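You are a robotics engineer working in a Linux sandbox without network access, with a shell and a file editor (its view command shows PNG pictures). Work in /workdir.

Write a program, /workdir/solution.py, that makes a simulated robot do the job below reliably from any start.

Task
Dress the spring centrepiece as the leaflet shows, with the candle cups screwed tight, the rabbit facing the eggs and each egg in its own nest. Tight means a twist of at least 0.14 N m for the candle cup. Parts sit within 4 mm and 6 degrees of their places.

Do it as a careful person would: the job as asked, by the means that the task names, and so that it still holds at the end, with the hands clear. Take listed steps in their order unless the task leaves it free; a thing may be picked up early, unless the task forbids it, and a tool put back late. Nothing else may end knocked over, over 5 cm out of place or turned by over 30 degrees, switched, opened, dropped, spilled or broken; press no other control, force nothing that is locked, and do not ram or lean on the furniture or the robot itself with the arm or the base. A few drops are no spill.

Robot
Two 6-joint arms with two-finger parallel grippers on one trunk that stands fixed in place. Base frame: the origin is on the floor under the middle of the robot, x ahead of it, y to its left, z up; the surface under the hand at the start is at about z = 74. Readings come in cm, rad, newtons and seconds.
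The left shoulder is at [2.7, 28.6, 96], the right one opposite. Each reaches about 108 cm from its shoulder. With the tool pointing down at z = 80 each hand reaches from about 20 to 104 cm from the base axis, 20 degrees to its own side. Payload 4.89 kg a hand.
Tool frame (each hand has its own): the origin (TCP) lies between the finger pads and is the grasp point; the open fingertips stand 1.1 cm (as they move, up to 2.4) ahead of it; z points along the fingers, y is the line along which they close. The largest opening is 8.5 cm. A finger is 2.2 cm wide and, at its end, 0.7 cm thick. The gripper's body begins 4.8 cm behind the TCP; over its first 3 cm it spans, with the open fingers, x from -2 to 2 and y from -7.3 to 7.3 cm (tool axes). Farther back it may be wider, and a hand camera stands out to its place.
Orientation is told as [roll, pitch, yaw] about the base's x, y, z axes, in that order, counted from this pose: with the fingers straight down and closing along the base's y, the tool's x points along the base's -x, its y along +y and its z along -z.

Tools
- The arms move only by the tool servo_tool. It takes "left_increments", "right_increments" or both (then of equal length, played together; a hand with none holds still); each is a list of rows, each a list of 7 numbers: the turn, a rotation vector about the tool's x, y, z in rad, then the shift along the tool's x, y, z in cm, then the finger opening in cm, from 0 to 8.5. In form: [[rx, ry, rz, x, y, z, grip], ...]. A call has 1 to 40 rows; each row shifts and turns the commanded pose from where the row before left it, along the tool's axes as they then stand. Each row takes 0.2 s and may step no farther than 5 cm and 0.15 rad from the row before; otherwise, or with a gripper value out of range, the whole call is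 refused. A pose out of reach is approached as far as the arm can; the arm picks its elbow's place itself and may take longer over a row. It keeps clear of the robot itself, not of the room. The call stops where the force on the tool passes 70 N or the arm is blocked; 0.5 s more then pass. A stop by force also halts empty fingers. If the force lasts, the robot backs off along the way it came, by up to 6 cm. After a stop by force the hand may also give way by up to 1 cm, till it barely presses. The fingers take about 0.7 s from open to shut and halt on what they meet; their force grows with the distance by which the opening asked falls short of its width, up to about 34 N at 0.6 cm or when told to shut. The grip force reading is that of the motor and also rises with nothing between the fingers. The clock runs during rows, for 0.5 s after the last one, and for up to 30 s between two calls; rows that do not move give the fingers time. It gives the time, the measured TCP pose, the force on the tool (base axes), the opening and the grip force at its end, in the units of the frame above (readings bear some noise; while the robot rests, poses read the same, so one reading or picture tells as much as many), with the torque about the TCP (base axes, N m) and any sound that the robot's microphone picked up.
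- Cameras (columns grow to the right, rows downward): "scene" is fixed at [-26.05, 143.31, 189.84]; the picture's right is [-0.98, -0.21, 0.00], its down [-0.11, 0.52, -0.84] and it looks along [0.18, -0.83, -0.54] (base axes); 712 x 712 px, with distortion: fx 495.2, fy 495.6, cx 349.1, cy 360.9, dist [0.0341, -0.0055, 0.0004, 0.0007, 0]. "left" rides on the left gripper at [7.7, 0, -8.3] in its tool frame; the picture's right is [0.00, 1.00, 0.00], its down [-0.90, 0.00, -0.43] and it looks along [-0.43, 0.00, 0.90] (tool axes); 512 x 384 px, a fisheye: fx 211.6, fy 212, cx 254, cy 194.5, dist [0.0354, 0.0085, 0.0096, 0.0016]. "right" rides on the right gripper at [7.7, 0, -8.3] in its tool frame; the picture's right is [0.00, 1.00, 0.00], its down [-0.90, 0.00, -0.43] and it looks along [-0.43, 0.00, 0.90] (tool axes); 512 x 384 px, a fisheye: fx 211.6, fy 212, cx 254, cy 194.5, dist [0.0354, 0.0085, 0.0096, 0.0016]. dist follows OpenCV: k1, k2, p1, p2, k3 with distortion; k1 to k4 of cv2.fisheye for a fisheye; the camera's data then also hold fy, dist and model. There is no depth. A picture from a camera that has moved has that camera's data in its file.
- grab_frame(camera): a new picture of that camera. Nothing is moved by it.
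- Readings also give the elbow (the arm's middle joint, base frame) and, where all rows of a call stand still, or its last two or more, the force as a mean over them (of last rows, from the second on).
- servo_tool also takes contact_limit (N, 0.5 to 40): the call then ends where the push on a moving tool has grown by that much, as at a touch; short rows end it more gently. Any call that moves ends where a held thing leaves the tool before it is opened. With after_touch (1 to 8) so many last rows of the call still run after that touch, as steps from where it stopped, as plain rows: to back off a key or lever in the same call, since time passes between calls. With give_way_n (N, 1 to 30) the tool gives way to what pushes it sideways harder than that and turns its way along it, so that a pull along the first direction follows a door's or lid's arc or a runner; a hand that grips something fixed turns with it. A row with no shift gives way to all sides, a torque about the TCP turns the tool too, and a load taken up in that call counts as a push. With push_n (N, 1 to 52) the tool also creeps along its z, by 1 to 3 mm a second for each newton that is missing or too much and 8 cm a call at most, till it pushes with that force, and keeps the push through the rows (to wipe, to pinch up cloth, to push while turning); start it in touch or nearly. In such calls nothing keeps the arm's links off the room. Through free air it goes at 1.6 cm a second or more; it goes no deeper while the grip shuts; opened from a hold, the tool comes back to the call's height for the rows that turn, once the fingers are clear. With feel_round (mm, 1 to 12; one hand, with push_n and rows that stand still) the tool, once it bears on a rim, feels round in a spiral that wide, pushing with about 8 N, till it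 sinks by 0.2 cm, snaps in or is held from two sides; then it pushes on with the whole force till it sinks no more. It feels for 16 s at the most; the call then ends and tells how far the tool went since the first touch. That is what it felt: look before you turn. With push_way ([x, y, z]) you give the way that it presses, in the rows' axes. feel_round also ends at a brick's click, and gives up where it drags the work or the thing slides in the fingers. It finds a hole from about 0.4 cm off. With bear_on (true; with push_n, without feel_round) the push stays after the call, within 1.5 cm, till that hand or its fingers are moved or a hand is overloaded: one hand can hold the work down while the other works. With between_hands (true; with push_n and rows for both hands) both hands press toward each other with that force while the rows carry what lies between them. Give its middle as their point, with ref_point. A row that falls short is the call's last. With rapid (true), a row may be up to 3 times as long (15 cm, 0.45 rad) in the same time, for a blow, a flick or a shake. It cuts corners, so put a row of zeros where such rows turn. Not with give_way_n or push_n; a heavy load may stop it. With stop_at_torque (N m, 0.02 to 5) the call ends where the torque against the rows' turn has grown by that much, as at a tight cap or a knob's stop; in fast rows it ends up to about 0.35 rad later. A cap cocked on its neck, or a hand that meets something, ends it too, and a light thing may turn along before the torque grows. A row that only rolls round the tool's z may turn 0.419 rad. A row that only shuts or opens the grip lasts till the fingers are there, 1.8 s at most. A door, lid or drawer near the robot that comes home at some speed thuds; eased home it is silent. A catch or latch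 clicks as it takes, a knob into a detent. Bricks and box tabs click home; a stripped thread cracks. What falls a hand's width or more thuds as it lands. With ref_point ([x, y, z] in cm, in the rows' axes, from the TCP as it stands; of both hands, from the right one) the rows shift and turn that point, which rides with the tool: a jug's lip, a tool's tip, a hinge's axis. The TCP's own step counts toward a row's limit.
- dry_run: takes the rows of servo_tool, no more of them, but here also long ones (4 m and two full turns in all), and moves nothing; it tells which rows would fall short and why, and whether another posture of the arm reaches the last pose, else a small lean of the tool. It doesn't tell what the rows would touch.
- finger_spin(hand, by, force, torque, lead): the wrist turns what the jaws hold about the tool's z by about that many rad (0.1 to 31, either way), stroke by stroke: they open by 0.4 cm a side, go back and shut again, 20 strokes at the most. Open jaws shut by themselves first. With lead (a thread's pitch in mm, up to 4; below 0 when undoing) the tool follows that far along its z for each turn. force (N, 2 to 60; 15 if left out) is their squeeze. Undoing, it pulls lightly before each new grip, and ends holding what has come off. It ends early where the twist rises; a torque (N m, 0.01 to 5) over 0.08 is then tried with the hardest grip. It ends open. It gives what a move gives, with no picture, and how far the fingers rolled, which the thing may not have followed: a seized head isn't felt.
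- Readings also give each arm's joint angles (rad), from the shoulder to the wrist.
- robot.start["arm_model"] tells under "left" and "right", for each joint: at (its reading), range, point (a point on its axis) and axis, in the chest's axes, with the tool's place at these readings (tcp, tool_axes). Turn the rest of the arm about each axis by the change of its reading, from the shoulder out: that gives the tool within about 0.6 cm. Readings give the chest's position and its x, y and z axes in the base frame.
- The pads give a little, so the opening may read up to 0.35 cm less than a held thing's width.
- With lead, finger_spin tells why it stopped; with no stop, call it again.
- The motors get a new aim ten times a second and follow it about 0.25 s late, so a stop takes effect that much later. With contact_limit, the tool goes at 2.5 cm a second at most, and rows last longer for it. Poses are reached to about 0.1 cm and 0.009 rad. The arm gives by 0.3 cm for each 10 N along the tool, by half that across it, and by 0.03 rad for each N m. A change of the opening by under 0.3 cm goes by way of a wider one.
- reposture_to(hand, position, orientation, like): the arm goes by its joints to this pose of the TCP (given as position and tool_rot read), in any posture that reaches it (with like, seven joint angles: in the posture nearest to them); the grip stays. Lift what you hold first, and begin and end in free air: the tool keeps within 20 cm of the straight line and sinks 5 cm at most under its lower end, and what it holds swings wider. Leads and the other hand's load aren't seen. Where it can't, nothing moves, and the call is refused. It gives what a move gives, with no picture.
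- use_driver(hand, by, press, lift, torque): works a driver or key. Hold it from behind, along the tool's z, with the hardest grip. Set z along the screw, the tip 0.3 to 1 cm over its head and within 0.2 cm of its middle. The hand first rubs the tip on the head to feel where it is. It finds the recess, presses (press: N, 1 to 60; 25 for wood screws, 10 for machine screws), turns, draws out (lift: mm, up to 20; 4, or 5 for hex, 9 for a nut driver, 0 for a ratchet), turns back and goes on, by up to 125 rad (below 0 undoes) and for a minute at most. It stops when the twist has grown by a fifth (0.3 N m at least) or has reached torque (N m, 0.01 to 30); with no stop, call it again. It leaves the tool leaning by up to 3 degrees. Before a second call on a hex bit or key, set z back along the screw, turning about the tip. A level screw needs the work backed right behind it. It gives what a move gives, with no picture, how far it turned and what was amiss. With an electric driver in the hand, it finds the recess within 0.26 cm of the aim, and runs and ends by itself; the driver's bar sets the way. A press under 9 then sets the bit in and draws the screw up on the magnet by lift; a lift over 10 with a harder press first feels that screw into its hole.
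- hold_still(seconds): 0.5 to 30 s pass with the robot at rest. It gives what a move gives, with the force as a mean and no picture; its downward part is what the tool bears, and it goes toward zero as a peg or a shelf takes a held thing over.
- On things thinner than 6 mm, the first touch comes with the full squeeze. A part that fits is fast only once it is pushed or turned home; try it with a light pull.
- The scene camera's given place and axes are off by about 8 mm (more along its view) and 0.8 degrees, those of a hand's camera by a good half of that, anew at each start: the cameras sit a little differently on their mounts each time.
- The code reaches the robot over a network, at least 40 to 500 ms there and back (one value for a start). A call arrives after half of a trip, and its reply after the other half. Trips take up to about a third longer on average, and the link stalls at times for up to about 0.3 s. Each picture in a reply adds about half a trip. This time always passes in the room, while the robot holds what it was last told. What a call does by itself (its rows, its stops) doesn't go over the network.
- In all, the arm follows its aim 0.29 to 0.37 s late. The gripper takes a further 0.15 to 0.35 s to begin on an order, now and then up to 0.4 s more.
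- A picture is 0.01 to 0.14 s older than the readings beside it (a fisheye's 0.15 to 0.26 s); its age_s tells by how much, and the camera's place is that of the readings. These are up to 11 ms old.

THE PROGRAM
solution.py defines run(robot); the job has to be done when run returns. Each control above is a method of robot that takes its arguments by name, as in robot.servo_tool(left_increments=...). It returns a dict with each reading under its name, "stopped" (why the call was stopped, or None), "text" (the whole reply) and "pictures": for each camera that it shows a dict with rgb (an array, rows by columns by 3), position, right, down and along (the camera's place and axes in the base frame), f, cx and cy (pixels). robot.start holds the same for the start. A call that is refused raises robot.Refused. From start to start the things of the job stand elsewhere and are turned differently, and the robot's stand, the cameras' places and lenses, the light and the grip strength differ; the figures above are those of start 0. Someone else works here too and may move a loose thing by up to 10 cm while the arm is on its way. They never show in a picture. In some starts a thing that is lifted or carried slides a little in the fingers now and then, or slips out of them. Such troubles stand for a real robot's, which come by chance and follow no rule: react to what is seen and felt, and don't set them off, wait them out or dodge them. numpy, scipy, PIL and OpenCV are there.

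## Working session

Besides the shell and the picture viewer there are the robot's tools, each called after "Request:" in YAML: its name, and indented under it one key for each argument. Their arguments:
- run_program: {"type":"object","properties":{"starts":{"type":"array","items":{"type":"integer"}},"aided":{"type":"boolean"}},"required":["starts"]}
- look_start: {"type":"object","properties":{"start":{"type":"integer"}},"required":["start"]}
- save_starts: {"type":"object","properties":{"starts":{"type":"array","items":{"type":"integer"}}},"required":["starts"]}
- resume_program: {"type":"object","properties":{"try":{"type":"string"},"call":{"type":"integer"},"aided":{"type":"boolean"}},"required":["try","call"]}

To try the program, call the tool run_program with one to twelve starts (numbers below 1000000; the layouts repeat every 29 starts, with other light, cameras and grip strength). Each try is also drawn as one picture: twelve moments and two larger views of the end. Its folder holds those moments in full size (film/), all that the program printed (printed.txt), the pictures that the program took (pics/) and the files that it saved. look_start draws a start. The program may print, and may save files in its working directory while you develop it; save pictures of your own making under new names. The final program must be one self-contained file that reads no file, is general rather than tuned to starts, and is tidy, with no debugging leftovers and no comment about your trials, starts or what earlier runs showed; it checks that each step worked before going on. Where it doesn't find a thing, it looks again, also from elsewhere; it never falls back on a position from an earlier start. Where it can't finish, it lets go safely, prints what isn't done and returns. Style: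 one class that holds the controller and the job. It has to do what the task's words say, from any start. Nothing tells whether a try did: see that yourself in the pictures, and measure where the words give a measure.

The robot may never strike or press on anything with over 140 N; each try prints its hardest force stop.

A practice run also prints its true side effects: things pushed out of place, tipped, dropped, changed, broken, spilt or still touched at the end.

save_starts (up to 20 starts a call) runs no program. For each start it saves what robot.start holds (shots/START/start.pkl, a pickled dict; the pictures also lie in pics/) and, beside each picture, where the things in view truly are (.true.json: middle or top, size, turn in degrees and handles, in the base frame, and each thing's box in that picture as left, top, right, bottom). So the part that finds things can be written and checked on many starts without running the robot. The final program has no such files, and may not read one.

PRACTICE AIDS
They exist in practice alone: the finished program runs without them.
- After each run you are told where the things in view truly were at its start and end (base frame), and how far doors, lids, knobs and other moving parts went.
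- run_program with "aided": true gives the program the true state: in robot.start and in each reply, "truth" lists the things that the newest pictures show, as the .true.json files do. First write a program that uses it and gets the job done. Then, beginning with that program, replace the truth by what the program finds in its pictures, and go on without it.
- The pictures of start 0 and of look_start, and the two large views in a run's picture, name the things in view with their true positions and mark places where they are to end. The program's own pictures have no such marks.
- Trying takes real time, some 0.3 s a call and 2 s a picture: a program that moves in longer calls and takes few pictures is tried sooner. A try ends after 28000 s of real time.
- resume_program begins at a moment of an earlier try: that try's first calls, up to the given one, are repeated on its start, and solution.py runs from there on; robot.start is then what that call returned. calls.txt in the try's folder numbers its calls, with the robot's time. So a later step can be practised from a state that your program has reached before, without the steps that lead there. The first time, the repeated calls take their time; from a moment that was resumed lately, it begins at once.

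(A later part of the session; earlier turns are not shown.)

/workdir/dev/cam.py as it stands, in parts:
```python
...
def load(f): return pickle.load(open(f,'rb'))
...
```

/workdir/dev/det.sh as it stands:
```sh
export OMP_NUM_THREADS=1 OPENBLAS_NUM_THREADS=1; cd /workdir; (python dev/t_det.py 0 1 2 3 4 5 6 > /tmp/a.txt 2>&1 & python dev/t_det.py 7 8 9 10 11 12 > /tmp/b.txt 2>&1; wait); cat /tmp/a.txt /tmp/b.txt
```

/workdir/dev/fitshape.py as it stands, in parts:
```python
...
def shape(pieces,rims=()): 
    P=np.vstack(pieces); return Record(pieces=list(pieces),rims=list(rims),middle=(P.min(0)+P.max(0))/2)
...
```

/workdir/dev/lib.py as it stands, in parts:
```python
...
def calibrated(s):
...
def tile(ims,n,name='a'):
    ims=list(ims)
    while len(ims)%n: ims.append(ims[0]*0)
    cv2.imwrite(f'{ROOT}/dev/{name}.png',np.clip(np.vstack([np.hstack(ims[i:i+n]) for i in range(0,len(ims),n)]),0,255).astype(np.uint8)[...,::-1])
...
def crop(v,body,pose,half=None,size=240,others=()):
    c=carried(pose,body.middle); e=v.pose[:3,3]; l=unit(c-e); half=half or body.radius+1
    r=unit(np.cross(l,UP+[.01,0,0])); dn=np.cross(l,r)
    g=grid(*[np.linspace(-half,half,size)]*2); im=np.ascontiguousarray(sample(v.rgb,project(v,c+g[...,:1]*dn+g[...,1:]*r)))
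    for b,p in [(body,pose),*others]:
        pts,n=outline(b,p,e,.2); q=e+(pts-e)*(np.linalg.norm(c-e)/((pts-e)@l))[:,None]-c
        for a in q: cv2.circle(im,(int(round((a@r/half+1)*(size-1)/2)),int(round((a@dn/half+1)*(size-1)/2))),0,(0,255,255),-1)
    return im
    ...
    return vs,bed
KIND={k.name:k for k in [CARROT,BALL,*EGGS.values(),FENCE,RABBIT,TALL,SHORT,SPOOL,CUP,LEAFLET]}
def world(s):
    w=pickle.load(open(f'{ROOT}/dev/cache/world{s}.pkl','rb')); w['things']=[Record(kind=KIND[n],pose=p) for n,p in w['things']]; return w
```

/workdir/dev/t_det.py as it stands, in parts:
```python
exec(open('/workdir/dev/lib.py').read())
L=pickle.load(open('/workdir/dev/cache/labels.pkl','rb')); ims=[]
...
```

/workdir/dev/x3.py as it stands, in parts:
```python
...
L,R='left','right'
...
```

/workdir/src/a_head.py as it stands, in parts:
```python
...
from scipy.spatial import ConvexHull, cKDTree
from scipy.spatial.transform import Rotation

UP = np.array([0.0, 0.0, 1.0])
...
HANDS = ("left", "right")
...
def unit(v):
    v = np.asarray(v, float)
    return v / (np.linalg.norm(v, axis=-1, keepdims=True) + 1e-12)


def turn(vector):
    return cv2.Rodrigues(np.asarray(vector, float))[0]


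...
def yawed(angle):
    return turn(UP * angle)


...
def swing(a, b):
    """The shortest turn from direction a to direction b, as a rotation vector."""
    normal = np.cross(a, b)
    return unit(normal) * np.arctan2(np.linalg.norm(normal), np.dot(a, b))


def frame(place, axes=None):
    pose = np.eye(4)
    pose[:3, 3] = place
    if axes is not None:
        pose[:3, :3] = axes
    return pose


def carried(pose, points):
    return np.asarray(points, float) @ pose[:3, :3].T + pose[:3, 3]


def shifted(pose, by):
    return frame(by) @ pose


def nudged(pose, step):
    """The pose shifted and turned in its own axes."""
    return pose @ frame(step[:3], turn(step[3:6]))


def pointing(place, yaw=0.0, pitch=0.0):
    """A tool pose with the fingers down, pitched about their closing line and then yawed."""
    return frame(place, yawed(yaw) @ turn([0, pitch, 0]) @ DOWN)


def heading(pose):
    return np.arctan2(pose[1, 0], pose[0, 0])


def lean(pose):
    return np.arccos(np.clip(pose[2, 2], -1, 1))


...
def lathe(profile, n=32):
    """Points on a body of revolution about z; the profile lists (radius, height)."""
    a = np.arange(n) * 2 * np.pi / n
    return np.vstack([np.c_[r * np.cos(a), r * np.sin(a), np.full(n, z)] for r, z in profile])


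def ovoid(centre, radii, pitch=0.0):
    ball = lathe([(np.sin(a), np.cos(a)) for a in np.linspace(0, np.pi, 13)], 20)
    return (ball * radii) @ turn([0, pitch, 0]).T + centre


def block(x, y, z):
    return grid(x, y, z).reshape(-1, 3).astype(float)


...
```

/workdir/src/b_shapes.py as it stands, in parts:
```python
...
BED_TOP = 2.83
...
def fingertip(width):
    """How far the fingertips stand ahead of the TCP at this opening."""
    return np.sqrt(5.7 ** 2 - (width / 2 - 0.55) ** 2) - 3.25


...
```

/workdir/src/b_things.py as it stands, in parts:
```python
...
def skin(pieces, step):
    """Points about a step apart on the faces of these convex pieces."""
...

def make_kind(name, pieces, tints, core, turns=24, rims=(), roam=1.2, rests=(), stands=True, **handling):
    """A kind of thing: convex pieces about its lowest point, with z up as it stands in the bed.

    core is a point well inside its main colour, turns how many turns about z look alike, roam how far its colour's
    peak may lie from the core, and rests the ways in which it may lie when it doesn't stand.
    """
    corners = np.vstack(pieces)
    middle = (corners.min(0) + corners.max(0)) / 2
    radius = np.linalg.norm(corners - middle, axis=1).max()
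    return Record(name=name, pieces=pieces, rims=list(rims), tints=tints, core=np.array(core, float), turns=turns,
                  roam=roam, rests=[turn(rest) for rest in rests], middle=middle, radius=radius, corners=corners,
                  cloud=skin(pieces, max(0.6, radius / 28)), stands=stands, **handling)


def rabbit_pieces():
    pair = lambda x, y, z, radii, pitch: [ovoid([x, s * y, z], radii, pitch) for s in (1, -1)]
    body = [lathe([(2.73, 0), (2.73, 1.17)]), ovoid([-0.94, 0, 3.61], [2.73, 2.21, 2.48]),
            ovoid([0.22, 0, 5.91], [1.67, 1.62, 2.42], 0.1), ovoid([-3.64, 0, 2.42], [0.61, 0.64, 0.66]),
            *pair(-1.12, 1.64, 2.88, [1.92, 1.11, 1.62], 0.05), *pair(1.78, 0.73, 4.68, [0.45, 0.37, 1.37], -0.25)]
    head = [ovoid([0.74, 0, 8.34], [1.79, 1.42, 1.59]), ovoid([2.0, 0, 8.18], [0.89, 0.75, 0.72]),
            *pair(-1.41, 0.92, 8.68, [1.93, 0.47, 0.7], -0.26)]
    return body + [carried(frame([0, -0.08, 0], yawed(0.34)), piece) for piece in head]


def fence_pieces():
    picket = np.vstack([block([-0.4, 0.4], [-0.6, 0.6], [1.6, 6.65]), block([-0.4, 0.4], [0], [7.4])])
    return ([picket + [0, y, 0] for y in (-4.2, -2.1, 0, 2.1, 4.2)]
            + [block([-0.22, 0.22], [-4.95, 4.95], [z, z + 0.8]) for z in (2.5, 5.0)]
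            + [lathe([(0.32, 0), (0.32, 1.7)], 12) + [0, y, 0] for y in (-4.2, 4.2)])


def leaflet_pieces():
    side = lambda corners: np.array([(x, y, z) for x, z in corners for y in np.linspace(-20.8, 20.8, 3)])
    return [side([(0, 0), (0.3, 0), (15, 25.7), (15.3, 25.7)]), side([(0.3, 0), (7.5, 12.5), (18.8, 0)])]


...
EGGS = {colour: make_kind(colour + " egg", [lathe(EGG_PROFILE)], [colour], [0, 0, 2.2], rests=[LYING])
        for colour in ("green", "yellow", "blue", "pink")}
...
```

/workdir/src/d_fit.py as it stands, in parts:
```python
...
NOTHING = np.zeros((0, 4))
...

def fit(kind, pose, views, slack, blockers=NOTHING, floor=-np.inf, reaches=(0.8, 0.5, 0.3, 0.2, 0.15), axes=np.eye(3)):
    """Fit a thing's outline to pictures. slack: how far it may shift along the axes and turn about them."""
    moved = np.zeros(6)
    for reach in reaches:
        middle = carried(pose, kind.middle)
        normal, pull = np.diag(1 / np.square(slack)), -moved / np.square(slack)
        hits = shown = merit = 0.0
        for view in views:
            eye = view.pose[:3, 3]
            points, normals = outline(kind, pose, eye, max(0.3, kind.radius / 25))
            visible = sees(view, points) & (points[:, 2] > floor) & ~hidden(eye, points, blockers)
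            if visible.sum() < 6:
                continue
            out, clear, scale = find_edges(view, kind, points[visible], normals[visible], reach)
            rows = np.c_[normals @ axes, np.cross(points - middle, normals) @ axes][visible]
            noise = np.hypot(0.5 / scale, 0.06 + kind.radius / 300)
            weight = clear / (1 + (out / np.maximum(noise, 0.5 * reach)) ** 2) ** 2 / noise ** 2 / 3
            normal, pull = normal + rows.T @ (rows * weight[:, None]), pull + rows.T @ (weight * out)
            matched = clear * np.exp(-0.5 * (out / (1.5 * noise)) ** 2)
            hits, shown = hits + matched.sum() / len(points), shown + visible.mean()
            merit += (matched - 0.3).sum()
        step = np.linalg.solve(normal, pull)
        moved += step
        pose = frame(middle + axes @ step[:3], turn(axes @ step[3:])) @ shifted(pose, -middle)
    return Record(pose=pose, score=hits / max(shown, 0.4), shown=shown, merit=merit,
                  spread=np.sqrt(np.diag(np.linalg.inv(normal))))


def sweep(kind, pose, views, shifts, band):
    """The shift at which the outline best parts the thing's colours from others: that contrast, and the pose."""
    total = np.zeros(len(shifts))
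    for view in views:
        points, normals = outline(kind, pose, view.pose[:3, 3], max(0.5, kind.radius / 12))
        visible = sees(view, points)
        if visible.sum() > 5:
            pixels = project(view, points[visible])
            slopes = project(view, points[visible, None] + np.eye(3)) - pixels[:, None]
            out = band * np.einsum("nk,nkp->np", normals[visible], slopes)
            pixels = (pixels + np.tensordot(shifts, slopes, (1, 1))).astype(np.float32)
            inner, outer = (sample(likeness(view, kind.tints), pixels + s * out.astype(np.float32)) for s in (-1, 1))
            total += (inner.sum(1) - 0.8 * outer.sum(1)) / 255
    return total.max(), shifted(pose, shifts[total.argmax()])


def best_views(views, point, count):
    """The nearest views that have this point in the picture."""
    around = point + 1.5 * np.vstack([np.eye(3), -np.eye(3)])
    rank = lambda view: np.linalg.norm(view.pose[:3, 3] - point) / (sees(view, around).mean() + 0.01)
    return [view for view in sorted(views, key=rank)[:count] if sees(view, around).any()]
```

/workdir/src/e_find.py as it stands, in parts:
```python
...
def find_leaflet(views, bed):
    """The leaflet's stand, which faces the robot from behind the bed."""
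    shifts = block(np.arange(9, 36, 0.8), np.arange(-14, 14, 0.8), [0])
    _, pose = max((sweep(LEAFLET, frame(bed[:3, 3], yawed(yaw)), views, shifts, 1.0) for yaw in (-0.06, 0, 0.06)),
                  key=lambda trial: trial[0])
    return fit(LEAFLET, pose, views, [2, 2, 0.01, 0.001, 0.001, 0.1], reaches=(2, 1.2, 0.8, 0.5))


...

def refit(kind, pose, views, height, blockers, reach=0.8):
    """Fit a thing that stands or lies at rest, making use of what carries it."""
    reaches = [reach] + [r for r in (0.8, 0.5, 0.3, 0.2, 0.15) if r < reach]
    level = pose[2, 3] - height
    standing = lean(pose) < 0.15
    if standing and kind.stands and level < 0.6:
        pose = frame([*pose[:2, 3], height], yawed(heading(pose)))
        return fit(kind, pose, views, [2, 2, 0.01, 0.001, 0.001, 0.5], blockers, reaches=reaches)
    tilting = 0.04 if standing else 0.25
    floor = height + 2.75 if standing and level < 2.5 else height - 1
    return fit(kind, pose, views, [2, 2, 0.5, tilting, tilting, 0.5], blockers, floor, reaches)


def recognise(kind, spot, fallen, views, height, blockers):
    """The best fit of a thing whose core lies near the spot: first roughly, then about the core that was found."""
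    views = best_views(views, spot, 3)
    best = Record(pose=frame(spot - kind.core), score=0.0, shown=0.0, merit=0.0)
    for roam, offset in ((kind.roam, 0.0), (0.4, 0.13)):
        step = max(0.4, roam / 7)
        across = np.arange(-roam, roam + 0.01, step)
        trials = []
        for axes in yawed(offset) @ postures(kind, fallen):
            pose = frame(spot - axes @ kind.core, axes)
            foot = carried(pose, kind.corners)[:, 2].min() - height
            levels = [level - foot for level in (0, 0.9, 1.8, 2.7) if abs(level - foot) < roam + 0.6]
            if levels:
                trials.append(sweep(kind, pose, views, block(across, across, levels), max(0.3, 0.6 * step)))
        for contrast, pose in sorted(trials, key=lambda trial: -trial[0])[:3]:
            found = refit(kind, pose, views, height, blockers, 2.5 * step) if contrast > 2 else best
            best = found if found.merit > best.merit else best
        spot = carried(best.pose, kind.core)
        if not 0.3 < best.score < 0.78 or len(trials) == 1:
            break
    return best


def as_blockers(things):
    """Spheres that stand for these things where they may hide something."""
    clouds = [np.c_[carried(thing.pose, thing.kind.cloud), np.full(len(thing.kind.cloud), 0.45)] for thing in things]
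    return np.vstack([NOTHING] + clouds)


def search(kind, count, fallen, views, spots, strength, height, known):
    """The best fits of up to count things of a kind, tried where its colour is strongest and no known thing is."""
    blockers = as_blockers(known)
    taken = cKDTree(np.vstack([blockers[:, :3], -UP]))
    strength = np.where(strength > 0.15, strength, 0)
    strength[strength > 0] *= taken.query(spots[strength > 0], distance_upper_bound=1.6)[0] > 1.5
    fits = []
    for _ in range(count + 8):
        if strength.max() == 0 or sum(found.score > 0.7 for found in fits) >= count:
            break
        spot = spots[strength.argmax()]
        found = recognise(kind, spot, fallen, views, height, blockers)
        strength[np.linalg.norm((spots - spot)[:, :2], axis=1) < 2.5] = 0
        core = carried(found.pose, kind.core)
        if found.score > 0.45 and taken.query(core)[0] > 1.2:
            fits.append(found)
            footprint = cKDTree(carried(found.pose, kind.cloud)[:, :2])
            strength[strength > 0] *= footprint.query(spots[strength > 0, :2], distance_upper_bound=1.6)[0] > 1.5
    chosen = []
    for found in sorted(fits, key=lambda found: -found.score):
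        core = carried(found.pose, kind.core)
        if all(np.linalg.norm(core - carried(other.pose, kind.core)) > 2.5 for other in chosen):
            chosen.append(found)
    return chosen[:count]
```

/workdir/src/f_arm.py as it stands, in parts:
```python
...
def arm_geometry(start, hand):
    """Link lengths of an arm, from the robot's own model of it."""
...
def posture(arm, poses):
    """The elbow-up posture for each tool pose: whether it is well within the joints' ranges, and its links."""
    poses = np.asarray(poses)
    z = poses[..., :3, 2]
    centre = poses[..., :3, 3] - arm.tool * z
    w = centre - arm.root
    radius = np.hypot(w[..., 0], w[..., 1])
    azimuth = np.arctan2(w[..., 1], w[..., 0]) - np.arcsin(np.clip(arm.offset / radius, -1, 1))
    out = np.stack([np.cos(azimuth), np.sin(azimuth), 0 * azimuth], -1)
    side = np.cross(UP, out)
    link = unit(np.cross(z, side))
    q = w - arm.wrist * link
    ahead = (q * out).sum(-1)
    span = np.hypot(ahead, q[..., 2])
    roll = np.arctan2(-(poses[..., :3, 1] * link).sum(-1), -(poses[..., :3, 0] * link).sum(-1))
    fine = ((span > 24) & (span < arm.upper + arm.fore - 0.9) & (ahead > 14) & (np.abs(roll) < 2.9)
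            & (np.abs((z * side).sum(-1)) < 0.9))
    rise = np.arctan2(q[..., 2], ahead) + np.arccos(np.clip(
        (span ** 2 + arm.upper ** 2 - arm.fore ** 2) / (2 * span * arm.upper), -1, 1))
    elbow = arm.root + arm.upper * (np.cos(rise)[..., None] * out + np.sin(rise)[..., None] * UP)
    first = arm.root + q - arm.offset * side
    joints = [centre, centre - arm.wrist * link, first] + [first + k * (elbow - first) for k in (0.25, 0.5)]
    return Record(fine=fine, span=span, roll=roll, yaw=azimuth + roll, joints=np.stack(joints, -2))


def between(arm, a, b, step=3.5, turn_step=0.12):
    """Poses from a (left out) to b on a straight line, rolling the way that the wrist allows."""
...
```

```bash
cd /workdir && python - <<'P'
s=open('src/b_things.py').read()
i=s.index('def make_kind'); j=s.index('def rabbit_pieces')
s=s[:i]+'''def grasps(point, width, backs, tilts, yaws=(0,), spare=1.0, cost=0.0):
    """Ways to grip a thing at a point: the TCP stays back from it, and the tool tilts either way from the thing's axis."""
    return [Record(tool=pointing(point, yaw, np.radians(tilt)) @ frame([0, 0, -back]), width=width, opening=width + spare,
                   cost=cost + abs(back - backs[0]))
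            for yaw in yaws for back in backs for tilt in sorted({*tilts, *np.negative(tilts)})]


def make_kind(name, pieces, tints, core, holds=(), turns=24, rims=(), roam=1.2, rests=(), racked=0.0, seat=0.0,
              mouth=BED_TOP, wobble=0.02):
    """A kind of thing: convex pieces about its lowest point, with z up as it stands in the bed.

    core is a point well inside its main colour, and roam how far that colour's peak may lie from it. turns tells
    how many turns about z look alike, rims are rings seen inside its outline, rests the ways in which it may lie.
    Its lowest point waits at the height racked, meets its place at mouth and ends at seat. wobble is how far a
    fitted lean may be off.
    """
    corners = np.vstack(pieces)
    middle = (corners.min(0) + corners.max(0)) / 2
    radius = np.linalg.norm(corners - middle, axis=1).max()
    return Record(name=name, pieces=pieces, tints=tints, core=np.array(core, float), holds=holds, turns=turns,
                  rims=list(rims), roam=roam, rests=[turn(rest) for rest in rests], racked=racked, seat=seat, mouth=mouth,
                  wobble=wobble, middle=middle, radius=radius, corners=corners, cloud=skin(pieces, max(0.6, radius / 28)))


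'''+s[j:]
i=s.index('LYING =')
s=s[:i]+'''def candle(name, height):
    holds = grasps([0, 0, height - 2], 4.0, (0, 1.2), (0, 15, 30, 45, 60))
    return make_kind(name, [lathe([(2.0, 0), (2.0, height)])], ["wax"], [0, 0, height / 2], holds, roam=2.0,
                     rests=[LYING], seat=4.67, mouth=6.15)


def egg(colour):
    profile = [(0.57, 0), (1.04, 0.3), (1.47, 0.8), (1.63, 1.4), (1.68, 2), (1.63, 2.6), (1.48, 3.2), (1.22, 3.8),
               (0.87, 4.3), (0.38, 4.6), (0.05, 4.7)]
    holds = grasps([0, 0, 2.1], 3.35, (1.65, 1.3), (0, 15, 30, 45, 60))
    return make_kind(colour + " egg", [lathe(profile)], [colour], [0, 0, 2.2], holds, rests=[LYING], seat=1.7, wobble=0.08)


LYING = [0, np.pi / 2, 0]
TALL, SHORT = candle("tall candle", 10.5), candle("short candle", 7.0)
GREEN, YELLOW, BLUE, PINK = (egg(colour) for colour in ("green", "yellow", "blue", "pink"))
BALL = make_kind("boxwood ball", [ovoid([0, 0, 5.8], 1.85), lathe([(0.4, 0), (0.4, 4.2)], 12)], ["box", "bark"], [0, 0, 5.8],
                 grasps([0, 0, 5.8], 3.6, (1.2, 1.55), (0, 20, 35, 45, 55, 70, 90, 120))
                 + grasps([0, 0, 2.4], 0.8, (1.5,), (90,), cost=1.5),
                 roam=0.8, rests=[[0, tilt, 0] for tilt in (1.57, 0.75, 1.3, 1.85, 2.35)], racked=0.8, seat=1.0)
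CARROT = make_kind("carrot", [lathe([(0.3, 0), (0.69, 2), (0.85, 3.5), (0.91, 4.4), (0.78, 5.0)], 16),
                              lathe([(0.25, 5), (0.58, 7.35)], 12)], ["carrot", "leaf"], [0, 0, 3.7],
                   grasps([0, 0, 4.3], 1.8, (1.1, 1.9, 2.5), (0, 15, 30, 45, 60)), rests=[LYING], racked=0.8, seat=1.0)
CUP = make_kind("candle cup", [lathe([(2.4, 1.35), (2.53, 1.6), (2.53, 3.2)]), lathe([(1.45, 0), (1.45, 0.4), (0.8, 1.35)])],
                ["brass"], [0, 0, 2.2], grasps([0, 0, 2.4], 5.0, (0.45, 1.2), (0, 15, 30, 45, 60)),
                rims=[lathe([ring]) for ring in ((2.53, 3.2), (2.13, 3.1), (2.13, 1.77))], roam=1.6,
                rests=[[0, 0.9, 0], LYING, [0, np.pi, 0]], seat=3.33, mouth=4.1, wobble=0.04)
RABBIT = make_kind("rabbit", rabbit_pieces(), ["fur", "turf"], [-0.4, 0, 4.8],
                   grasps([0.6, 0, 6.2], 3.35, (1.2,), (0, 15, 30, 45), (0, np.pi), spare=2.4), turns=1, roam=2.0,
                   rests=[[1.57, 0, 0], [-1.57, 0, 0], [0, -1.3, 0], LYING], seat=1.9)
FENCE = make_kind("fence", fence_pieces(), ["paint"], [0, 0, 4.5],
                  grasps([0, 0, 5.5], 0.8, (1.5,), (0, 15, 30, 45), (np.pi / 2,), spare=1.2), turns=2, roam=3.6,
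                  rests=[LYING], racked=1.0, seat=1.2)
SPOOL = make_kind("spool", [lathe([(3.2, 0), (4.0, 1.2), (4.0, 5.8), (3.2, 7.0)])], ["twine"], [0, 0, 3.5], roam=2.0)
LEAFLET = make_kind("leaflet", leaflet_pieces(), ["paper"], [3, 0, 4], turns=1)
BED = make_kind("bed", [block([-10.3, 10.3], [-18.3, 18.3], [0, BED_TOP])], ["carrot", "moss"], [0, 0, 2], turns=1)

# The leaflet's steps in their order: what goes where on the bed (ahead of its middle, to the left) and facing how.
STEPS = [(CUP, 2.4, -7.8, 0), (CUP, 2.4, 7.8, 0),
         (FENCE, 7.88, -11, 0), (FENCE, 7.88, 0, 0), (FENCE, 7.88, 11, 0),
         (RABBIT, 2.18, 0, np.pi),
         (CARROT, -2.0, 12.2, 0), (CARROT, -2.81, 6.25, 0), (CARROT, -2.81, -6.25, 0), (CARROT, -2.0, -12.2, 0),
         (BALL, 3.49, 14.9, 0), (BALL, 3.49, -14.9, 0), (BALL, -6.6, 14.9, 0), (BALL, -6.6, -14.9, 0),
         (GREEN, -6.6, -9.39, 0), (YELLOW, -6.6, -3.12, 0), (BLUE, -6.6, 3.12, 0), (PINK, -6.6, 9.39, 0),
         (SHORT, 2.4, -7.8, 0), (TALL, 2.4, 7.8, 0)]
STOCK = [(SPOOL, 1), (CARROT, 4), (BALL, 4), (GREEN, 1), (YELLOW, 1), (BLUE, 1), (PINK, 1), (FENCE, 3), (RABBIT, 1),
         (TALL, 1), (SHORT, 1), (CUP, 2)]


'''
open('src/b_things.py','w').write(s)

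s=open('src/d_fit.py').read()
s=s.replace('''def fit(kind, pose, views, slack, blockers=NOTHING, floor=-np.inf, reaches=(0.8, 0.5, 0.3, 0.2, 0.15), axes=np.eye(3)):
    """Fit a thing's outline to pictures. slack: how far it may shift along the axes and turn about them."""
''','''def draw_to_edges(kind, pose, views, slack, blockers, floor, reaches, axes):
    """Move an outline onto the edges in the pictures, looking for them within each of the reaches in turn."""
''')
s=s.replace('''def sweep(''','''def fit(kind, pose, views, slack, blockers=NOTHING, floor=-np.inf, reach=0.8, axes=np.eye(3)):
    """Fit a thing's outline to pictures. slack: how far it may shift along the axes and turn about them."""
    reaches = [reach] + [r for r in (1.2, 0.8, 0.5, 0.3, 0.2, 0.15) if kind.radius / 60 < r < reach]
    fits = [draw_to_edges(kind, pose, views, slack, blockers, floor, reaches, axes)]
    if kind.rims:
        # Rings inside one another can settle a wall's thickness off, so start again all round.
        fits += [draw_to_edges(kind, shifted(fits[0].pose, by), views, slack, blockers, floor, (0.25, 0.2, 0.15), axes)
                 for by in lathe([(0.38, 0)], 6)]
    found = max(fits, key=lambda found: found.merit)
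    if kind.turns == 24:
        x, y, _ = found.pose[:3, 2]
        found.pose[:3, :3] = yawed(np.arctan2(y, x) if lean(found.pose) > 0.15 else 0)
        found.pose[:3, :3] = turn(swing(UP, unit([x, y, _]))) @ found.pose[:3, :3]
    return found


def sweep(''')
s=s.replace('''        x, y, _ = found.pose[:3, 2]
        found.pose[:3, :3] = yawed(np.arctan2(y, x) if lean(found.pose) > 0.15 else 0)
        found.pose[:3, :3] = turn(swing(UP, unit([x, y, _]))) @ found.pose[:3, :3]
''','''        axis = found.pose[:3, 2]
        spin = np.arctan2(axis[1], axis[0]) if lean(found.pose) > 0.15 else 0.0
        found.pose = frame(found.pose[:3, 3], turn(swing(UP, axis)) @ yawed(spin))
''')
s=s.replace("""    return Record(pose=pose, score=hits / max(shown, 0.4), shown=shown, merit=merit,
                  spread=np.sqrt(np.diag(np.linalg.inv(normal))))""","""    return Record(pose=pose, score=hits / max(shown, 0.4), shown=shown, merit=merit, views=views)""")
open('src/d_fit.py','w').write(s)

s=open('src/e_find.py').read()
s=s.replace("reaches=(2, 1.2, 0.8, 0.5))","reach=2.0)")
i=s.index('def refit'); j=s.index('def recognise')
s=s[:i]+'''def refit(kind, pose, views, height, blockers, reach=0.8):
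    """Fit a thing that is at rest, making use of the table or the rack where it stands on one."""
    level = pose[2, 3] - height
    standing = lean(pose) < 0.15
    floor = height + BED_TOP if standing and (kind.racked or level > 0.6) else -np.inf
    if standing and abs(level - kind.racked) < 0.6:
        pose = frame([*pose[:2, 3], height + kind.racked], yawed(heading(pose)))
        tilting = 0.02 if kind.racked else 0.001
        return fit(kind, pose, views, [2, 2, 0.01, tilting, tilting, 0.5], blockers, floor, reach)
    return fit(kind, pose, views, [2, 2, 0.5, 0.2, 0.2, 0.5], blockers, floor, reach)


'''+s[j:]
s=s.replace("""levels = [level - foot for level in (0, 0.9, 1.8, 2.7) if abs(level - foot) < roam + 0.6]""",
"""levels = (0, 0.9, 1.8, 2.7) if fallen else (kind.racked,)
            levels = [level - foot for level in levels if abs(level - foot) < roam + (0.6 if fallen else 2.5)]""")
s=s.replace("shown=0.0, merit=0.0)","shown=0.0, merit=0.0, views=views)")
i=s.index('def search')
s=s[:i]+'''def search(kind, count, fallen, views, spots, strength, height, known):
    """The best fits of up to count things of a kind, tried where its colour is strongest and no known thing is."""
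    blockers = as_blockers(known)
    taken = cKDTree(np.vstack([blockers[:, :3], -UP]))
    spots, strength = spots[strength > 0.15], strength[strength > 0.15]
    strength[taken.query(spots, distance_upper_bound=1.6)[0] < 1.5] = 0
    fits = []
    for _ in range(count + 8):
        if not strength.any() or sum(found.score > 0.68 for found in fits) >= count:
            break
        spot = spots[strength.argmax()]
        found = recognise(kind, spot, fallen, views, height, blockers)
        strength[np.linalg.norm((spots - spot)[:, :2], axis=1) < 2.5] = 0
        core = carried(found.pose, kind.core)
        if found.score > 0.5 and taken.query(core)[0] > 1.2:
            footprint = cKDTree(carried(found.pose, kind.cloud)[:, :2])
            strength[footprint.query(spots[:, :2], distance_upper_bound=1.6)[0] < 1.5] = 0
            rivals = [other for other in fits if np.linalg.norm(carried(other.pose, kind.core) - core) < 2.5]
            fits = [other for other in fits if all(other is not rival for rival in rivals)]
            fits.append(max(rivals + [found], key=lambda found: found.merit))
    return sorted(fits, key=lambda found: -found.score)[:count]


'''
open('src/e_find.py','w').write(s)
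s=open('dev/lib.py').read()
s=s.replace("*EGGS.values()","GREEN,YELLOW,BLUE,PINK")
open('dev/lib.py','w').write(s)
P
sed -i 's/^KINDS=.*/KINDS=STOCK/' dev/t_det.py; sh dev/det.sh
```

```text
0 29s spool 0.65(16.83) 1s | boxwood ball  8s | fence  5s | candle cup 0.61(0.18) 0.58(0.05) 5s
1 26s boxwood ball  5s | fence  7s | candle cup 0.63(0.09) 5s
2 27s fence  9s | candle cup 0.64(0.06) 0.58(0.05) 5s
3 31s spool 0.62(22.52) 1s | boxwood ball  6s | fence  7s | candle cup 0.61(0.05) 7s
4 39s carrot 0.64(0.05) 2s | boxwood ball 0.82(0.38) 8s | fence  6s | rabbit  13s | candle cup 0.61(0.02) 5s
5 28s spool 0.63(22.71) 1s | boxwood ball  5s | fence  7s | candle cup 0.65(0.34) 0.62(0.42) 7s
6 23s spool 0.60(24.96) 1s | boxwood ball  6s | fence  5s | candle cup 0.65(0.06) 5s
7 29s spool 0.63(19.67) 1s | boxwood ball 0.77(0.75) 8s | candle cup 0.59(0.06) 6s
8 28s carrot 0.65(0.06) 2s | boxwood ball 0.87(0.36) 0.86(0.45) 7s | fence  7s | candle cup 0.63(0.08) 5s
9 26s boxwood ball  6s | fence  8s | candle cup 0.63(0.12) 5s
10 30s boxwood ball  6s | fence  7s | candle cup 0.66(0.39) 7s
11 24s boxwood ball  6s | fence  6s | candle cup 0.61(0.30) 5s
12 30s boxwood ball 0.85(0.45) 10s | fence  6s | candle cup 0.60(0.07) 6s
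```

```bash
cd /workdir && cat > src/g_room.py <<'E'
# ---------------------------------------------------------------- room to move

def solid(pose, low, high):
    """A box between two corners, in the axes of a pose."""
    low, high = np.array(low, float), np.array(high, float)
    return Record(inverse=np.linalg.inv(pose @ frame((low + high) / 2)), half=(high - low) / 2)


def furniture(table):
    """The table and what stands round it: the wall, a cabinet with a lamp, a second table and the robot's stand."""
    (front, right, top), (back, left, _) = table
    return [solid(np.eye(4), low, high) for low, high in [
        ([front, -200, 0], [200, left, top]), ([back - 1, -200, 0], [200, 200, 200]),
        ([front + 13, left, 0], [200, 200, top + 13]), ([front + 13, left + 11, 0], [200, 200, 200]),
        ([front, -200, 0], [200, right - 25, top + 25]), ([-50, -60, 0], [17, 60, 83]), ([-50, -15, 0], [14, 15, 200])]]


def racks(things, height):
    """The blocks in which the carrots and the fences wait."""
    boxes = []
    for kind, low, high in ((CARROT, [-10.1, -8.3, 0], [10.1, 2.3, 2.55]), (FENCE, [-7.6, -6.3, 0], [7.6, 6.3, 2.65])):
        row = np.array([thing.pose[:2, 3] for thing in things if thing.kind is kind and lean(thing.pose) < 0.15])
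        if len(row) > 1:
            along = row[row[:, 0].argmax()] - row[row[:, 0].argmin()]
            boxes.append(solid(frame([*row.mean(0), height], yawed(np.arctan2(along[1], along[0]))), low, high))
    return boxes


def hand_spheres(width):
    """Spheres (x, y, z, radius) that cover the gripper and its camera, in the tool frame."""
    tip, y = fingertip(width), width / 2
    finger = [(x, y + radius, tip - back, radius) for back, radius, across in (
        (0.33, 0.35, (-0.78, 0, 0.78)), (1.0, 0.55, (-0.6, 0.6)), (1.8, 0.7, (-0.5, 0.5)), (2.7, 0.7, (-0.5, 0.5)),
        (3.6, 0.8, (-0.45, 0.45)), (4.6, 1.15, (-0.5, 0.5))) for x in across]
    finger += [(0, y + 1 + k * (4.5 - y), tip - 4.6 - k * (3.6 + tip), 1.3 + 0.8 * k) for k in (0.35, 0.7, 1)]
    body = [(0, y, -7.1, 2.4) for y in (-2, 0, 2)] + [(0, 0, z, 4.0) for z in (-12, -15.5, -19)]
    camera = [(8.3, 0, -10, 2.8), (5, 0, -11, 2.1), (-4.3, 0, -10, 2.4)]
    return np.vstack([finger, np.multiply(finger, [1, -1, 1, 1]), body, camera])


def posed(poses, spheres):
    """The spheres carried by each of the poses."""
    centres = spheres[:, :3] @ np.swapaxes(poses[..., :3, :3], -1, -2) + poses[..., None, :3, 3]
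    return np.concatenate([centres, np.broadcast_to(spheres[:, 3:], centres.shape[:-1] + (1,))], -1)


def arm_spheres(arm, poses, spheres):
    """The same, together with spheres for the wrist and the forearm."""
    joints = posture(arm, poses).joints
    return np.concatenate([posed(poses, spheres), np.concatenate([joints, np.full_like(joints[..., :1], 6.0)], -1)], -2)


def room(scene, spheres, favour=1.0):
    """The least gap between each set of spheres and the scene; gaps to solids count favour times."""
    points, radii = spheres[..., :3], spheres[..., 3]
    least = np.minimum(scene.tree.query(points, distance_upper_bound=10)[0], 10) - radii
    for box in scene.solids:
        out = np.abs(carried(box.inverse, points)) - box.half
        distance = np.linalg.norm(np.maximum(out, 0), axis=-1) + np.minimum(out.max(-1), 0)
        least = np.minimum(least, favour * (distance - radii))
    return least.min(-1)


def apart(spheres, others):
    """The least gap between each set of spheres and all of the others."""
    others = others.reshape(-1, 4)
    distance = cdist(spheres.reshape(-1, 4)[:, :3], others[:, :3]) - others[:, 3]
    return (distance.min(1).reshape(spheres.shape[:-1]) - spheres[..., 3]).min(-1)


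def backed(tool, by):
    return tool @ frame([0, 0, -by])


def within_reach(arm, pose):
    """The pose, drawn toward the arm's root if it lies too far out."""
    while posture(arm, pose).span > arm.upper + arm.fore - 1.5:
        pose = shifted(pose, 0.5 * unit((arm.root - pose[:3, 3]) * [1, 1, 0.2]))
    return pose


def find_route(arm, scene, spheres, start, end, margin, others):
    """The corners of the lowest way up, across and down that keeps the margin to the scene and to other spheres."""
    best, most = None, 0.3
    for lift, bow in sorted(itertools.product(np.arange(0, 36, 1.5), (0, 9, 18)), key=lambda way: way[0] + 0.5 * way[1]):
        level = min(start[2, 3], end[2, 3]) + lift
        corners = [within_reach(arm, shifted(pose, UP * (level - pose[2, 3]))) if level > pose[2, 3] else pose
                   for pose in (start, end)]
        if bow:
            line = between(arm, *corners)
            corners.insert(1, shifted(line[len(line) // 2], [-bow, 0, 0]))
        across = np.array(corners[:1] + [pose for a, b in zip(corners, corners[1:]) for pose in between(arm, a, b, 1.8)])
        if posture(arm, across[1:]).fine.all():
            least = room(scene, arm_spheres(arm, across, spheres)).min()
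            if len(others):
                whole = np.array([*between(arm, start, corners[0]), *across, *between(arm, corners[-1], end)])
                least = min(least, apart(arm_spheres(arm, whole, spheres), others).min())
            if least > most:
                best, most = corners + [end], least
            if least >= margin:
                break
    return best


def aligned(kind, pose, goal):
    """Of the poses that look like the goal, the one nearest to the pose."""
    if kind.turns == 24:
        return frame(goal[:3, 3], turn(swing(pose[:3, 2], goal[:3, 2])) @ pose[:3, :3])
    alike = [goal @ frame([0, 0, 0], yawed(2 * np.pi * k / kind.turns)) for k in range(kind.turns)]
    return max(alike, key=lambda other: np.trace(other[:3, :3].T @ pose[:3, :3]))


def rate_grasps(arms, scene, kind, pose, holds):
    """For each hand and way to hold a thing at this pose: the best tool pose, its cost and the room round it."""
    alike = np.array([pose @ frame([0, 0, 0], yawed(2 * np.pi * k / kind.turns)) for k in range(kind.turns)])
    rated = {}
    for number, hold in enumerate(holds):
        tools = alike @ hold.tool
        tools = tools[tools[:, 2, 2] < -0.3]
        ways = np.stack([tools, backed(tools, 2.5), backed(tools, 7), shifted(tools, 2.5 * UP), shifted(tools, 5 * UP)], 1)
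        spheres = hand_spheres(hold.opening)
        gaps = room(scene, posed(tools, spheres), 3.0)
        gaps[gaps > 0.25] = np.minimum(gaps[gaps > 0.25], room(scene, posed(ways[gaps > 0.25, 1:], spheres), 3.0).min(1))
        for hand, arm in arms.items():
            stance = posture(arm, ways)
            good = stance.fine.all(1) & (gaps > 0.25)
            good[good] = room(scene, arm_spheres(arm, tools[good], NOTHING)) > 1
            cost = (hold.cost + 2 * np.arccos(np.clip(-tools[:, 2, 2], -1, 1)) ** 2 + 2 * np.maximum(1.4 - gaps, 0) ** 2
                    + 0.008 * stance.span[:, 0] + 0.04 * np.maximum(stance.span.max(1) - 76, 0) ** 2
                    + 0.08 * stance.roll[:, 0] ** 2)
            if good.any():
                k = np.where(good, cost, np.inf).argmin()
                rated[hand, number] = Record(tool=tools[k], cost=cost[k], room=gaps[k])
    return rated


def match_grasps(kind, picks, puts):
    """The cheapest grasp that serves both to pick a thing up and to put it down."""
    plans = [Record(hand=key[0], hold=kind.holds[key[1]], pick=picks[key], put=puts[key],
                    cost=picks[key].cost + puts[key].cost) for key in picks if key in puts]
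    return min(plans, key=lambda plan: plan.cost, default=Record(cost=np.inf))


def outlooks(mount, point, rises, distances):
    """Tool poses all round a point with the camera aimed at it."""
    poses = []
    for yaw, rise, distance in itertools.product(np.arange(24) * np.pi / 12, rises, distances):
        tool = pointing([0, 0, 0], yaw, rise - np.arcsin(mount[2, 2]))
        camera = tool @ mount
        poses.append(shifted(tool, point - distance * camera[:3, 2] - camera[:3, 3]))
    return np.array(poses)


E
sed -i 's/^from scipy.spatial.transform/from scipy.spatial.distance import cdist\nfrom scipy.spatial.transform/' src/a_head.py
sed -i 's/for k in (0.25, 0.5)\]/for k in (0.2, 0.4, 0.6, 0.8, 1)]/' src/f_arm.py
cat > dev/t_plan.py <<'E'
exec(open('/workdir/dev/lib.py').read())
st=pickle.load(open('/workdir/shots/1/start.pkl','rb')); arms={h:arm_geometry(st,h) for h in HANDS}
def scene_of(things,solids): return Record(tree=cKDTree(as_blockers(things)[:,:3]),solids=solids)
for s in map(int,sys.argv[1:]):
    w=world(s); W=w['things']; bed=w['bed']; t0=time.time()
    solids=furniture(w['table'])+racks(W,74.)+[solid(bed,BED.corners.min(0),BED.corners.max(0))]
    done=[]; out=[]
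    for kind,a,b,ang in STEPS:
        goal=bed@frame([a,b,kind.seat],yawed(ang))
        puts=rate_grasps(arms,scene_of([t for t in W if not(t.kind is kind and False)],solids),kind,goal,kind.holds)
        best=None
        for t in W:
            if t.kind is kind and not any(t is d for d in done):
                picks=rate_grasps(arms,scene_of([u for u in W if u is not t],solids),kind,t.pose,kind.holds)
                p=match_grasps(kind,picks,puts); p.thing=t; p.np=len(picks)
                if best is None or p.cost<best.cost: best=p
        if best.cost<99:
            tl=lambda T:np.degrees(np.arccos(min(1,-T[2,2])))
            if best.cost>2.5: out.append('%s %s %.1f(%.0f,%.0f|%.1f,%.1f)'%(kind.name[:6],best.hand[0],best.cost,tl(best.pick.tool),tl(best.put.tool),best.pick.room,best.put.room))
        else: out.append('%s NONE(%d,%d)'%(kind.name[:6],best.np,len(puts)))
        best.thing.pose=goal; done.append(best.thing)
    print(s,'%.0fs'%(time.time()-t0),' '.join(out),flush=True)
E
export OMP_NUM_THREADS=1; (python dev/t_plan.py 0 1 2 3 4 5 6 > /tmp/a.txt 2>&1 & python dev/t_plan.py 7 8 9 10 11 12 > /tmp/b.txt 2>&1; wait); cat /tmp/a.txt /tmp/b.txt
```

```text
0 33s boxwoo r 3.8(43,45|1.0,1.1) boxwoo r 5.8(35,55|0.5,1.0) boxwoo r 7.1(22,70|0.7,4.5) boxwoo NONE(0,37) tall c l 3.0(30,30|3.1,2.7)
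1 38s boxwoo r 3.9(46,45|1.2,1.1) boxwoo l 5.5(35,55|0.7,0.8) boxwoo NONE(11,42) boxwoo NONE(8,42)
2 39s boxwoo l 4.2(53,35|1.2,1.4) boxwoo r 3.9(37,55|1.0,2.1) boxwoo NONE(0,39)
3 33s boxwoo r 3.7(43,45|1.1,1.1) boxwoo r 3.8(42,45|1.2,1.1) boxwoo r 3.7(35,55|1.2,1.6) boxwoo r 4.1(49,55|1.4,2.1)
4 34s boxwoo r 3.1(39,45|1.5,1.1) boxwoo r 4.2(45,45|1.5,1.1) boxwoo l 4.3(43,45|0.9,1.5) boxwoo NONE(10,37)
5 32s boxwoo r 4.1(43,45|1.2,1.1) boxwoo r 4.1(55,35|0.9,1.4) boxwoo r 3.9(34,55|1.1,2.7) boxwoo NONE(2,39)
6 36s fence l 4.2(45,45|1.2,3.0) boxwoo r 3.6(43,45|1.4,1.1) boxwoo r 3.7(41,45|1.3,1.1) boxwoo r 4.1(40,45|0.8,1.7) boxwoo NONE(0,40)
7 36s boxwoo r 4.3(47,45|1.3,1.1) boxwoo r 5.3(55,55|0.8,1.6) boxwoo NONE(8,41)
8 37s boxwoo r 3.8(43,45|1.1,1.1) boxwoo NONE(14,36) boxwoo r 7.6(17,70|1.0,0.4) boxwoo NONE(0,41)
9 38s boxwoo r 3.6(42,45|1.6,1.1) boxwoo r 3.5(44,45|1.1,1.1) boxwoo l 3.6(44,45|1.1,4.0) boxwoo NONE(0,39) short  l 5.3(0,0|0.4,2.2)
10 34s boxwoo r 3.6(43,45|1.4,1.1) boxwoo r 4.4(45,45|1.5,1.1) boxwoo l 3.9(34,55|1.1,1.6) boxwoo NONE(3,39)
11 35s boxwoo l 3.8(43,45|1.3,1.1) boxwoo r 3.9(40,45|1.0,1.1) boxwoo r 3.8(32,55|1.2,3.4) boxwoo NONE(8,39)
12 37s boxwoo r 4.1(52,35|0.9,1.4) boxwoo NONE(2,38) boxwoo NONE(7,42) boxwoo NONE(4,41)
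```

```bash
cd /workdir && cat > dev/t_a.py <<'E'
exec(open('/workdir/dev/lib.py').read())
st=pickle.load(open('/workdir/shots/1/start.pkl','rb')); arms={h:arm_geometry(st,h) for h in HANDS}
ims=[]
for s in range(13):
    w=world(s); W=w['things']; bed=w['bed']; vs=None
    solids=furniture(w['table'])+racks(W,74.)+[solid(bed,BED.corners.min(0),BED.corners.max(0))]
    for t in W:
        if t.kind is BALL:
            sc=Record(tree=cKDTree(as_blockers([u for u in W if u is not t and u.kind not in(CARROT,BALL)])[:,:3]),solids=solids)
            picks=rate_grasps(arms,sc,BALL,t.pose,BALL.holds)
            if len(picks)<4:
                vs=vs or calibrated(s)[0]; c=carried(t.pose,BALL.core)
                print(s,c,t.pose[:3,2],[round(room(Record(tree=sc.tree,solids=[b]),np.array([[*c,1.85]])),1) for b in solids[-3:]],[(k,round(v.room,1)) for k,v in picks.items()])
                v=best_views(vs,c,1)[0]; R=solids[-3]; rk=Record(**{**vars(BED),'pieces':[block(*[[-h,h] for h in R.half])],'middle':np.zeros(3)})
                ims.append(crop(v,BALL,t.pose,9,300,[(rk,np.linalg.inv(R.inverse))]))
tile(ims,5)
E
python dev/t_a.py
```

```text
0 [ 78.48 -47.    75.7 ] [-0.78 -0.59 -0.21] [np.float64(0.8), np.float64(3.8), np.float64(3.8)] []
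5 [ 65.75 -46.39  75.7 ] [ 0.71 -0.71  0.01] [np.float64(0.6), np.float64(5.5), np.float64(5.5)] [(('right', 30), np.float64(2.1)), (('right', 31), np.float64(2.1))]
6 [ 84.63 -46.39  75.7 ] [ 0.99 -0.07  0.08] [np.float64(0.2), np.float64(8.2), np.float64(8.2)] []
8 [ 59.85 -36.24  75.77] [ 0.97 -0.22  0.09] [np.float64(0.1), np.float64(8.0), np.float64(8.0)] []
9 [ 50.62 -38.31  75.75] [-0.27 -0.96  0.08] [np.float64(0.1), np.float64(8.2), np.float64(8.2)] []
10 [ 97.58 -34.5   75.6 ] [ 0.99  0.15 -0.04] [np.float64(8.2), np.float64(8.2), np.float64(8.2)] [(('right', 0), np.float64(1.0)), (('right', 15), np.float64(1.9)), (('right', 30), np.float64(1.4))]
```

View /workdir/dev/a.png

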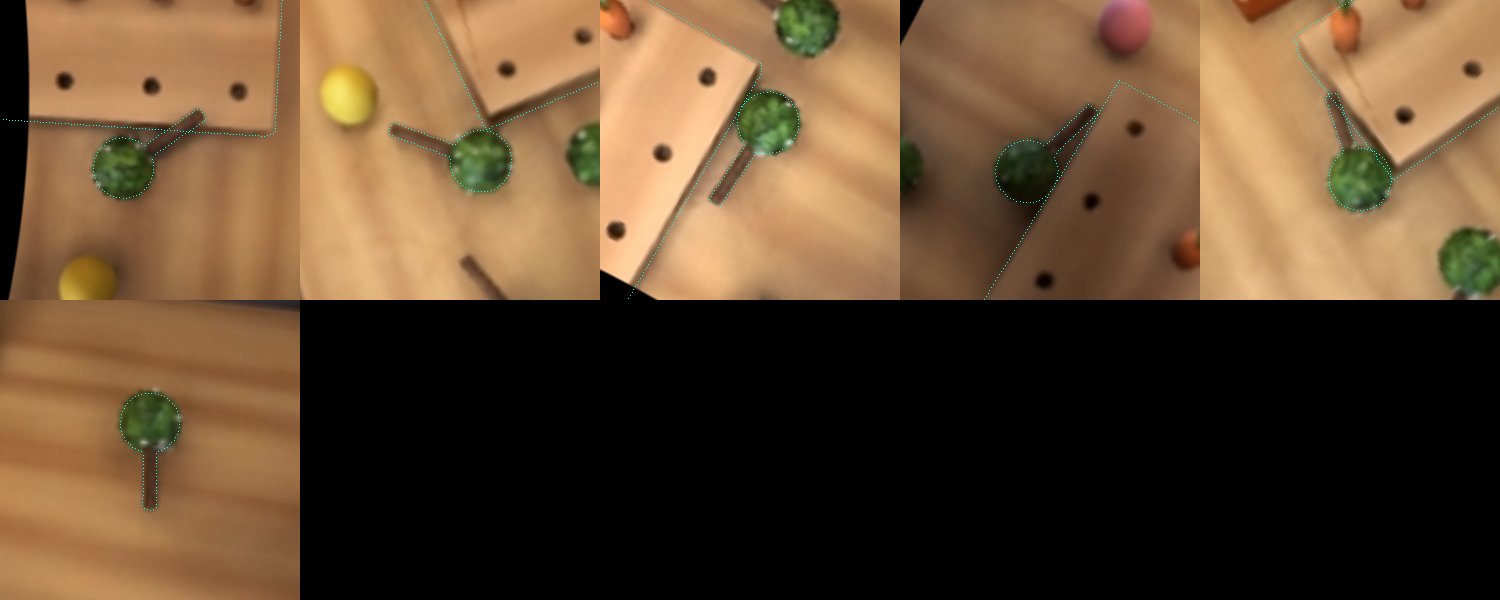

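```bash
cd /workdir && python - <<'P'
s=open('src/b_things.py').read()
i=s.index('def grasps'); j=s.index('def make_kind')
s=s[:i]+'''def grasps(point, width, backs, tilts, yaws=(0,), skews=(0,), spare=1.0, cost=0.0):
    """Ways to grip a thing at a point: the TCP stays back from it, and the tool tilts either way from the thing's axis."""
    return [Record(tool=nudged(pointing(point, yaw, np.radians(tilt)), [0, 0, -back, 0, 0, skew]), point=point,
                   width=width, opening=width + spare, cost=cost + abs(back - backs[0]) + abs(skew))
            for yaw, back, skew, tilt in itertools.product(yaws, backs, skews, sorted({*tilts, *np.negative(tilts)}))]


'''+s[j:]
s=s.replace('''                 + grasps([0, 0, 2.4], 0.8, (1.5,), (90,), cost=1.5),''','''                 + grasps([0, 0, 5.8], 3.6, (1.4,), (70, 90), skews=(0.6, -0.6))
                 + grasps([0, 0, 5.8], 3.6, (1.8,), (90,), skews=(0, 0.3, -0.3), spare=0.7, cost=3.0)
                 + grasps([0, 0, 2.6], 0.8, (1.5, 1.95), (90,), spare=0.7, cost=1.5),''')
open('src/b_things.py','w').write(s)
s=open('src/g_room.py').read()
s=s.replace("[-10.1, -8.3, 0], [10.1, 2.3, 2.55]","[-10, -8.2, 0], [10, 2.2, 2.5]").replace("[-7.6, -6.3, 0], [7.6, 6.3, 2.65]","[-7.5, -6.2, 0], [7.5, 6.2, 2.6]")
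i=s.index('def room('); j=s.index('def apart')
s=s[:i]+'''def to_solid(box, points):
    out = np.abs(carried(box.inverse, points)) - box.half
    x, y, z = np.moveaxis(out, -1, 0)
    return np.sqrt(np.square(np.maximum(out, 0)) @ np.ones(3)) + np.minimum(np.maximum(np.maximum(x, y), z), 0)


def room(scene, spheres, favour=1.0, enough=4.0):
    """The least gap between each set of spheres and the scene; gaps to solids count favour times."""
    points, radii = spheres[..., :3].reshape(-1, 3), spheres[..., 3].ravel()
    least = np.full(len(points), enough)
    for group in (radii < 1.5, radii >= 1.5):
        if group.any():
            near, size = points[group], radii[group]
            gaps = scene.tree.query(near, distance_upper_bound=size.max() + enough)[0] - size
            centre = (near.min(0) + near.max(0)) / 2
            for box in scene.solids:
                if to_solid(box, centre) < np.linalg.norm(near.max(0) - centre) + size.max() + enough:
                    gaps = np.minimum(gaps, favour * (to_solid(box, near) - size))
            least[group] = np.minimum(gaps, enough)
    return least.reshape(spheres.shape[:-1]).min(-1)


'''+s[j:]
i=s.index('def rate_grasps'); j=s.index('def match_grasps')
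s=s[:i]+'''def rate_grasps(arms, scene, kind, pose, holds):
    """For each hand and way to hold a thing at this pose: the best tool pose, its cost and the room round it."""
    alike = np.array([pose @ frame([0, 0, 0], yawed(2 * np.pi * k / kind.turns)) for k in range(kind.turns)])
    numbers = np.repeat(np.arange(len(holds)), len(alike))
    tools = np.concatenate([alike @ hold.tool for hold in holds])
    numbers, tools = numbers[tools[:, 2, 2] < -0.3], tools[tools[:, 2, 2] < -0.3]
    ways = np.stack([tools, backed(tools, 2.5), shifted(tools, 3 * UP), backed(tools, 7), shifted(tools, 6 * UP)], 1)
    costs = {}
    for hand, arm in arms.items():
        stance = posture(arm, ways)
        good = stance.fine.all(1)
        good[good] = room(scene, arm_spheres(arm, tools[good], NOTHING), enough=1.5) > 1
        strain = 0.008 * stance.span[:, 0] + 0.04 * np.maximum(stance.span.max(1) - 76, 0) ** 2 + 0.08 * stance.roll[:, 0] ** 2
        costs[hand] = np.where(good, strain + 2 * np.arccos(np.minimum(-tools[:, 2, 2], 1)) ** 2, np.inf)
    gaps = np.where(np.min(list(costs.values()), 0) < np.inf, 2.0, -1.0)
    spheres = np.array([hand_spheres(hold.opening) for hold in holds])[numbers]
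    for stage in range(4):
        good = gaps > -0.5
        gaps[good] = np.minimum(gaps[good], room(scene, posed(ways[good, stage], spheres[good]), 3.0, 2.0))
    tightness = np.where(gaps > -0.5, 2 * np.maximum(1.4 - gaps, 0) ** 2 + 25 * np.maximum(0.3 - gaps, 0), np.inf)
    rated = {}
    for hand, number in itertools.product(arms, np.unique(numbers)):
        cost = np.where(numbers == number, costs[hand] + tightness + holds[number].cost, np.inf)
        if cost.min() < np.inf:
            rated[hand, number] = Record(tool=tools[cost.argmin()], cost=cost.min(), room=gaps[cost.argmin()])
    return rated


'''+s[j:]
s=s.replace('''    centres = spheres[:, :3] @ np.swapaxes(poses[..., :3, :3], -1, -2) + poses[..., None, :3, 3]
    return np.concatenate([centres, np.broadcast_to(spheres[:, 3:], centres.shape[:-1] + (1,))], -1)''','''    centres = spheres[..., :3] @ np.swapaxes(poses[..., :3, :3], -1, -2) + poses[..., None, :3, 3]
    return np.concatenate([centres, np.broadcast_to(spheres[..., 3:], centres.shape[:-1] + (1,))], -1)''')
open('src/g_room.py','w').write(s)
s=open('dev/t_plan.py').read()
s=s.replace("p.np=len(picks)","p.np=min([v.cost for v in picks.values()],default=99)").replace("NONE(%d,%d)","NONE(%.1f,%d)").replace("best.cost>2.5","best.cost>5")
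open('dev/t_plan.py','w').write(s)
P
export OMP_NUM_THREADS=1; (python dev/t_plan.py 0 1 2 3 4 5 6 > /tmp/a.txt 2>&1 & python dev/t_plan.py 7 8 9 10 11 12 > /tmp/b.txt 2>&1; wait); cat /tmp/a.txt /tmp/b.txt
```

```text
0 13s boxwoo r 5.8(35,55|0.5,1.0) boxwoo r 6.0(22,70|1.6,2.0) boxwoo r 6.4(35,70|0.9,2.0)
1 19s boxwoo l 5.5(35,55|0.7,0.8) boxwoo r 16.5(24,70|0.1,0.5) boxwoo NONE(0.6,50)
2 15s boxwoo r 8.0(21,70|0.3,2.0)
3 14s 
4 15s boxwoo NONE(0.7,42)
5 14s boxwoo r 5.6(24,70|1.0,1.5)
6 14s boxwoo NONE(3.4,48)
7 14s boxwoo r 5.3(55,55|0.8,1.6) boxwoo NONE(1.5,49)
8 14s boxwoo r 9.0(26,70|0.9,0.3) boxwoo r 7.6(17,70|1.0,0.4) boxwoo NONE(12.4,48)
9 15s boxwoo r 5.3(15,70|1.1,2.0) short  l 5.3(0,0|0.4,2.0)
10 13s boxwoo NONE(1.4,44)
11 15s boxwoo NONE(0.7,44)
12 15s boxwoo r 25.4(25,70|-0.2,1.0) boxwoo NONE(0.6,51) boxwoo NONE(1.1,51)
```

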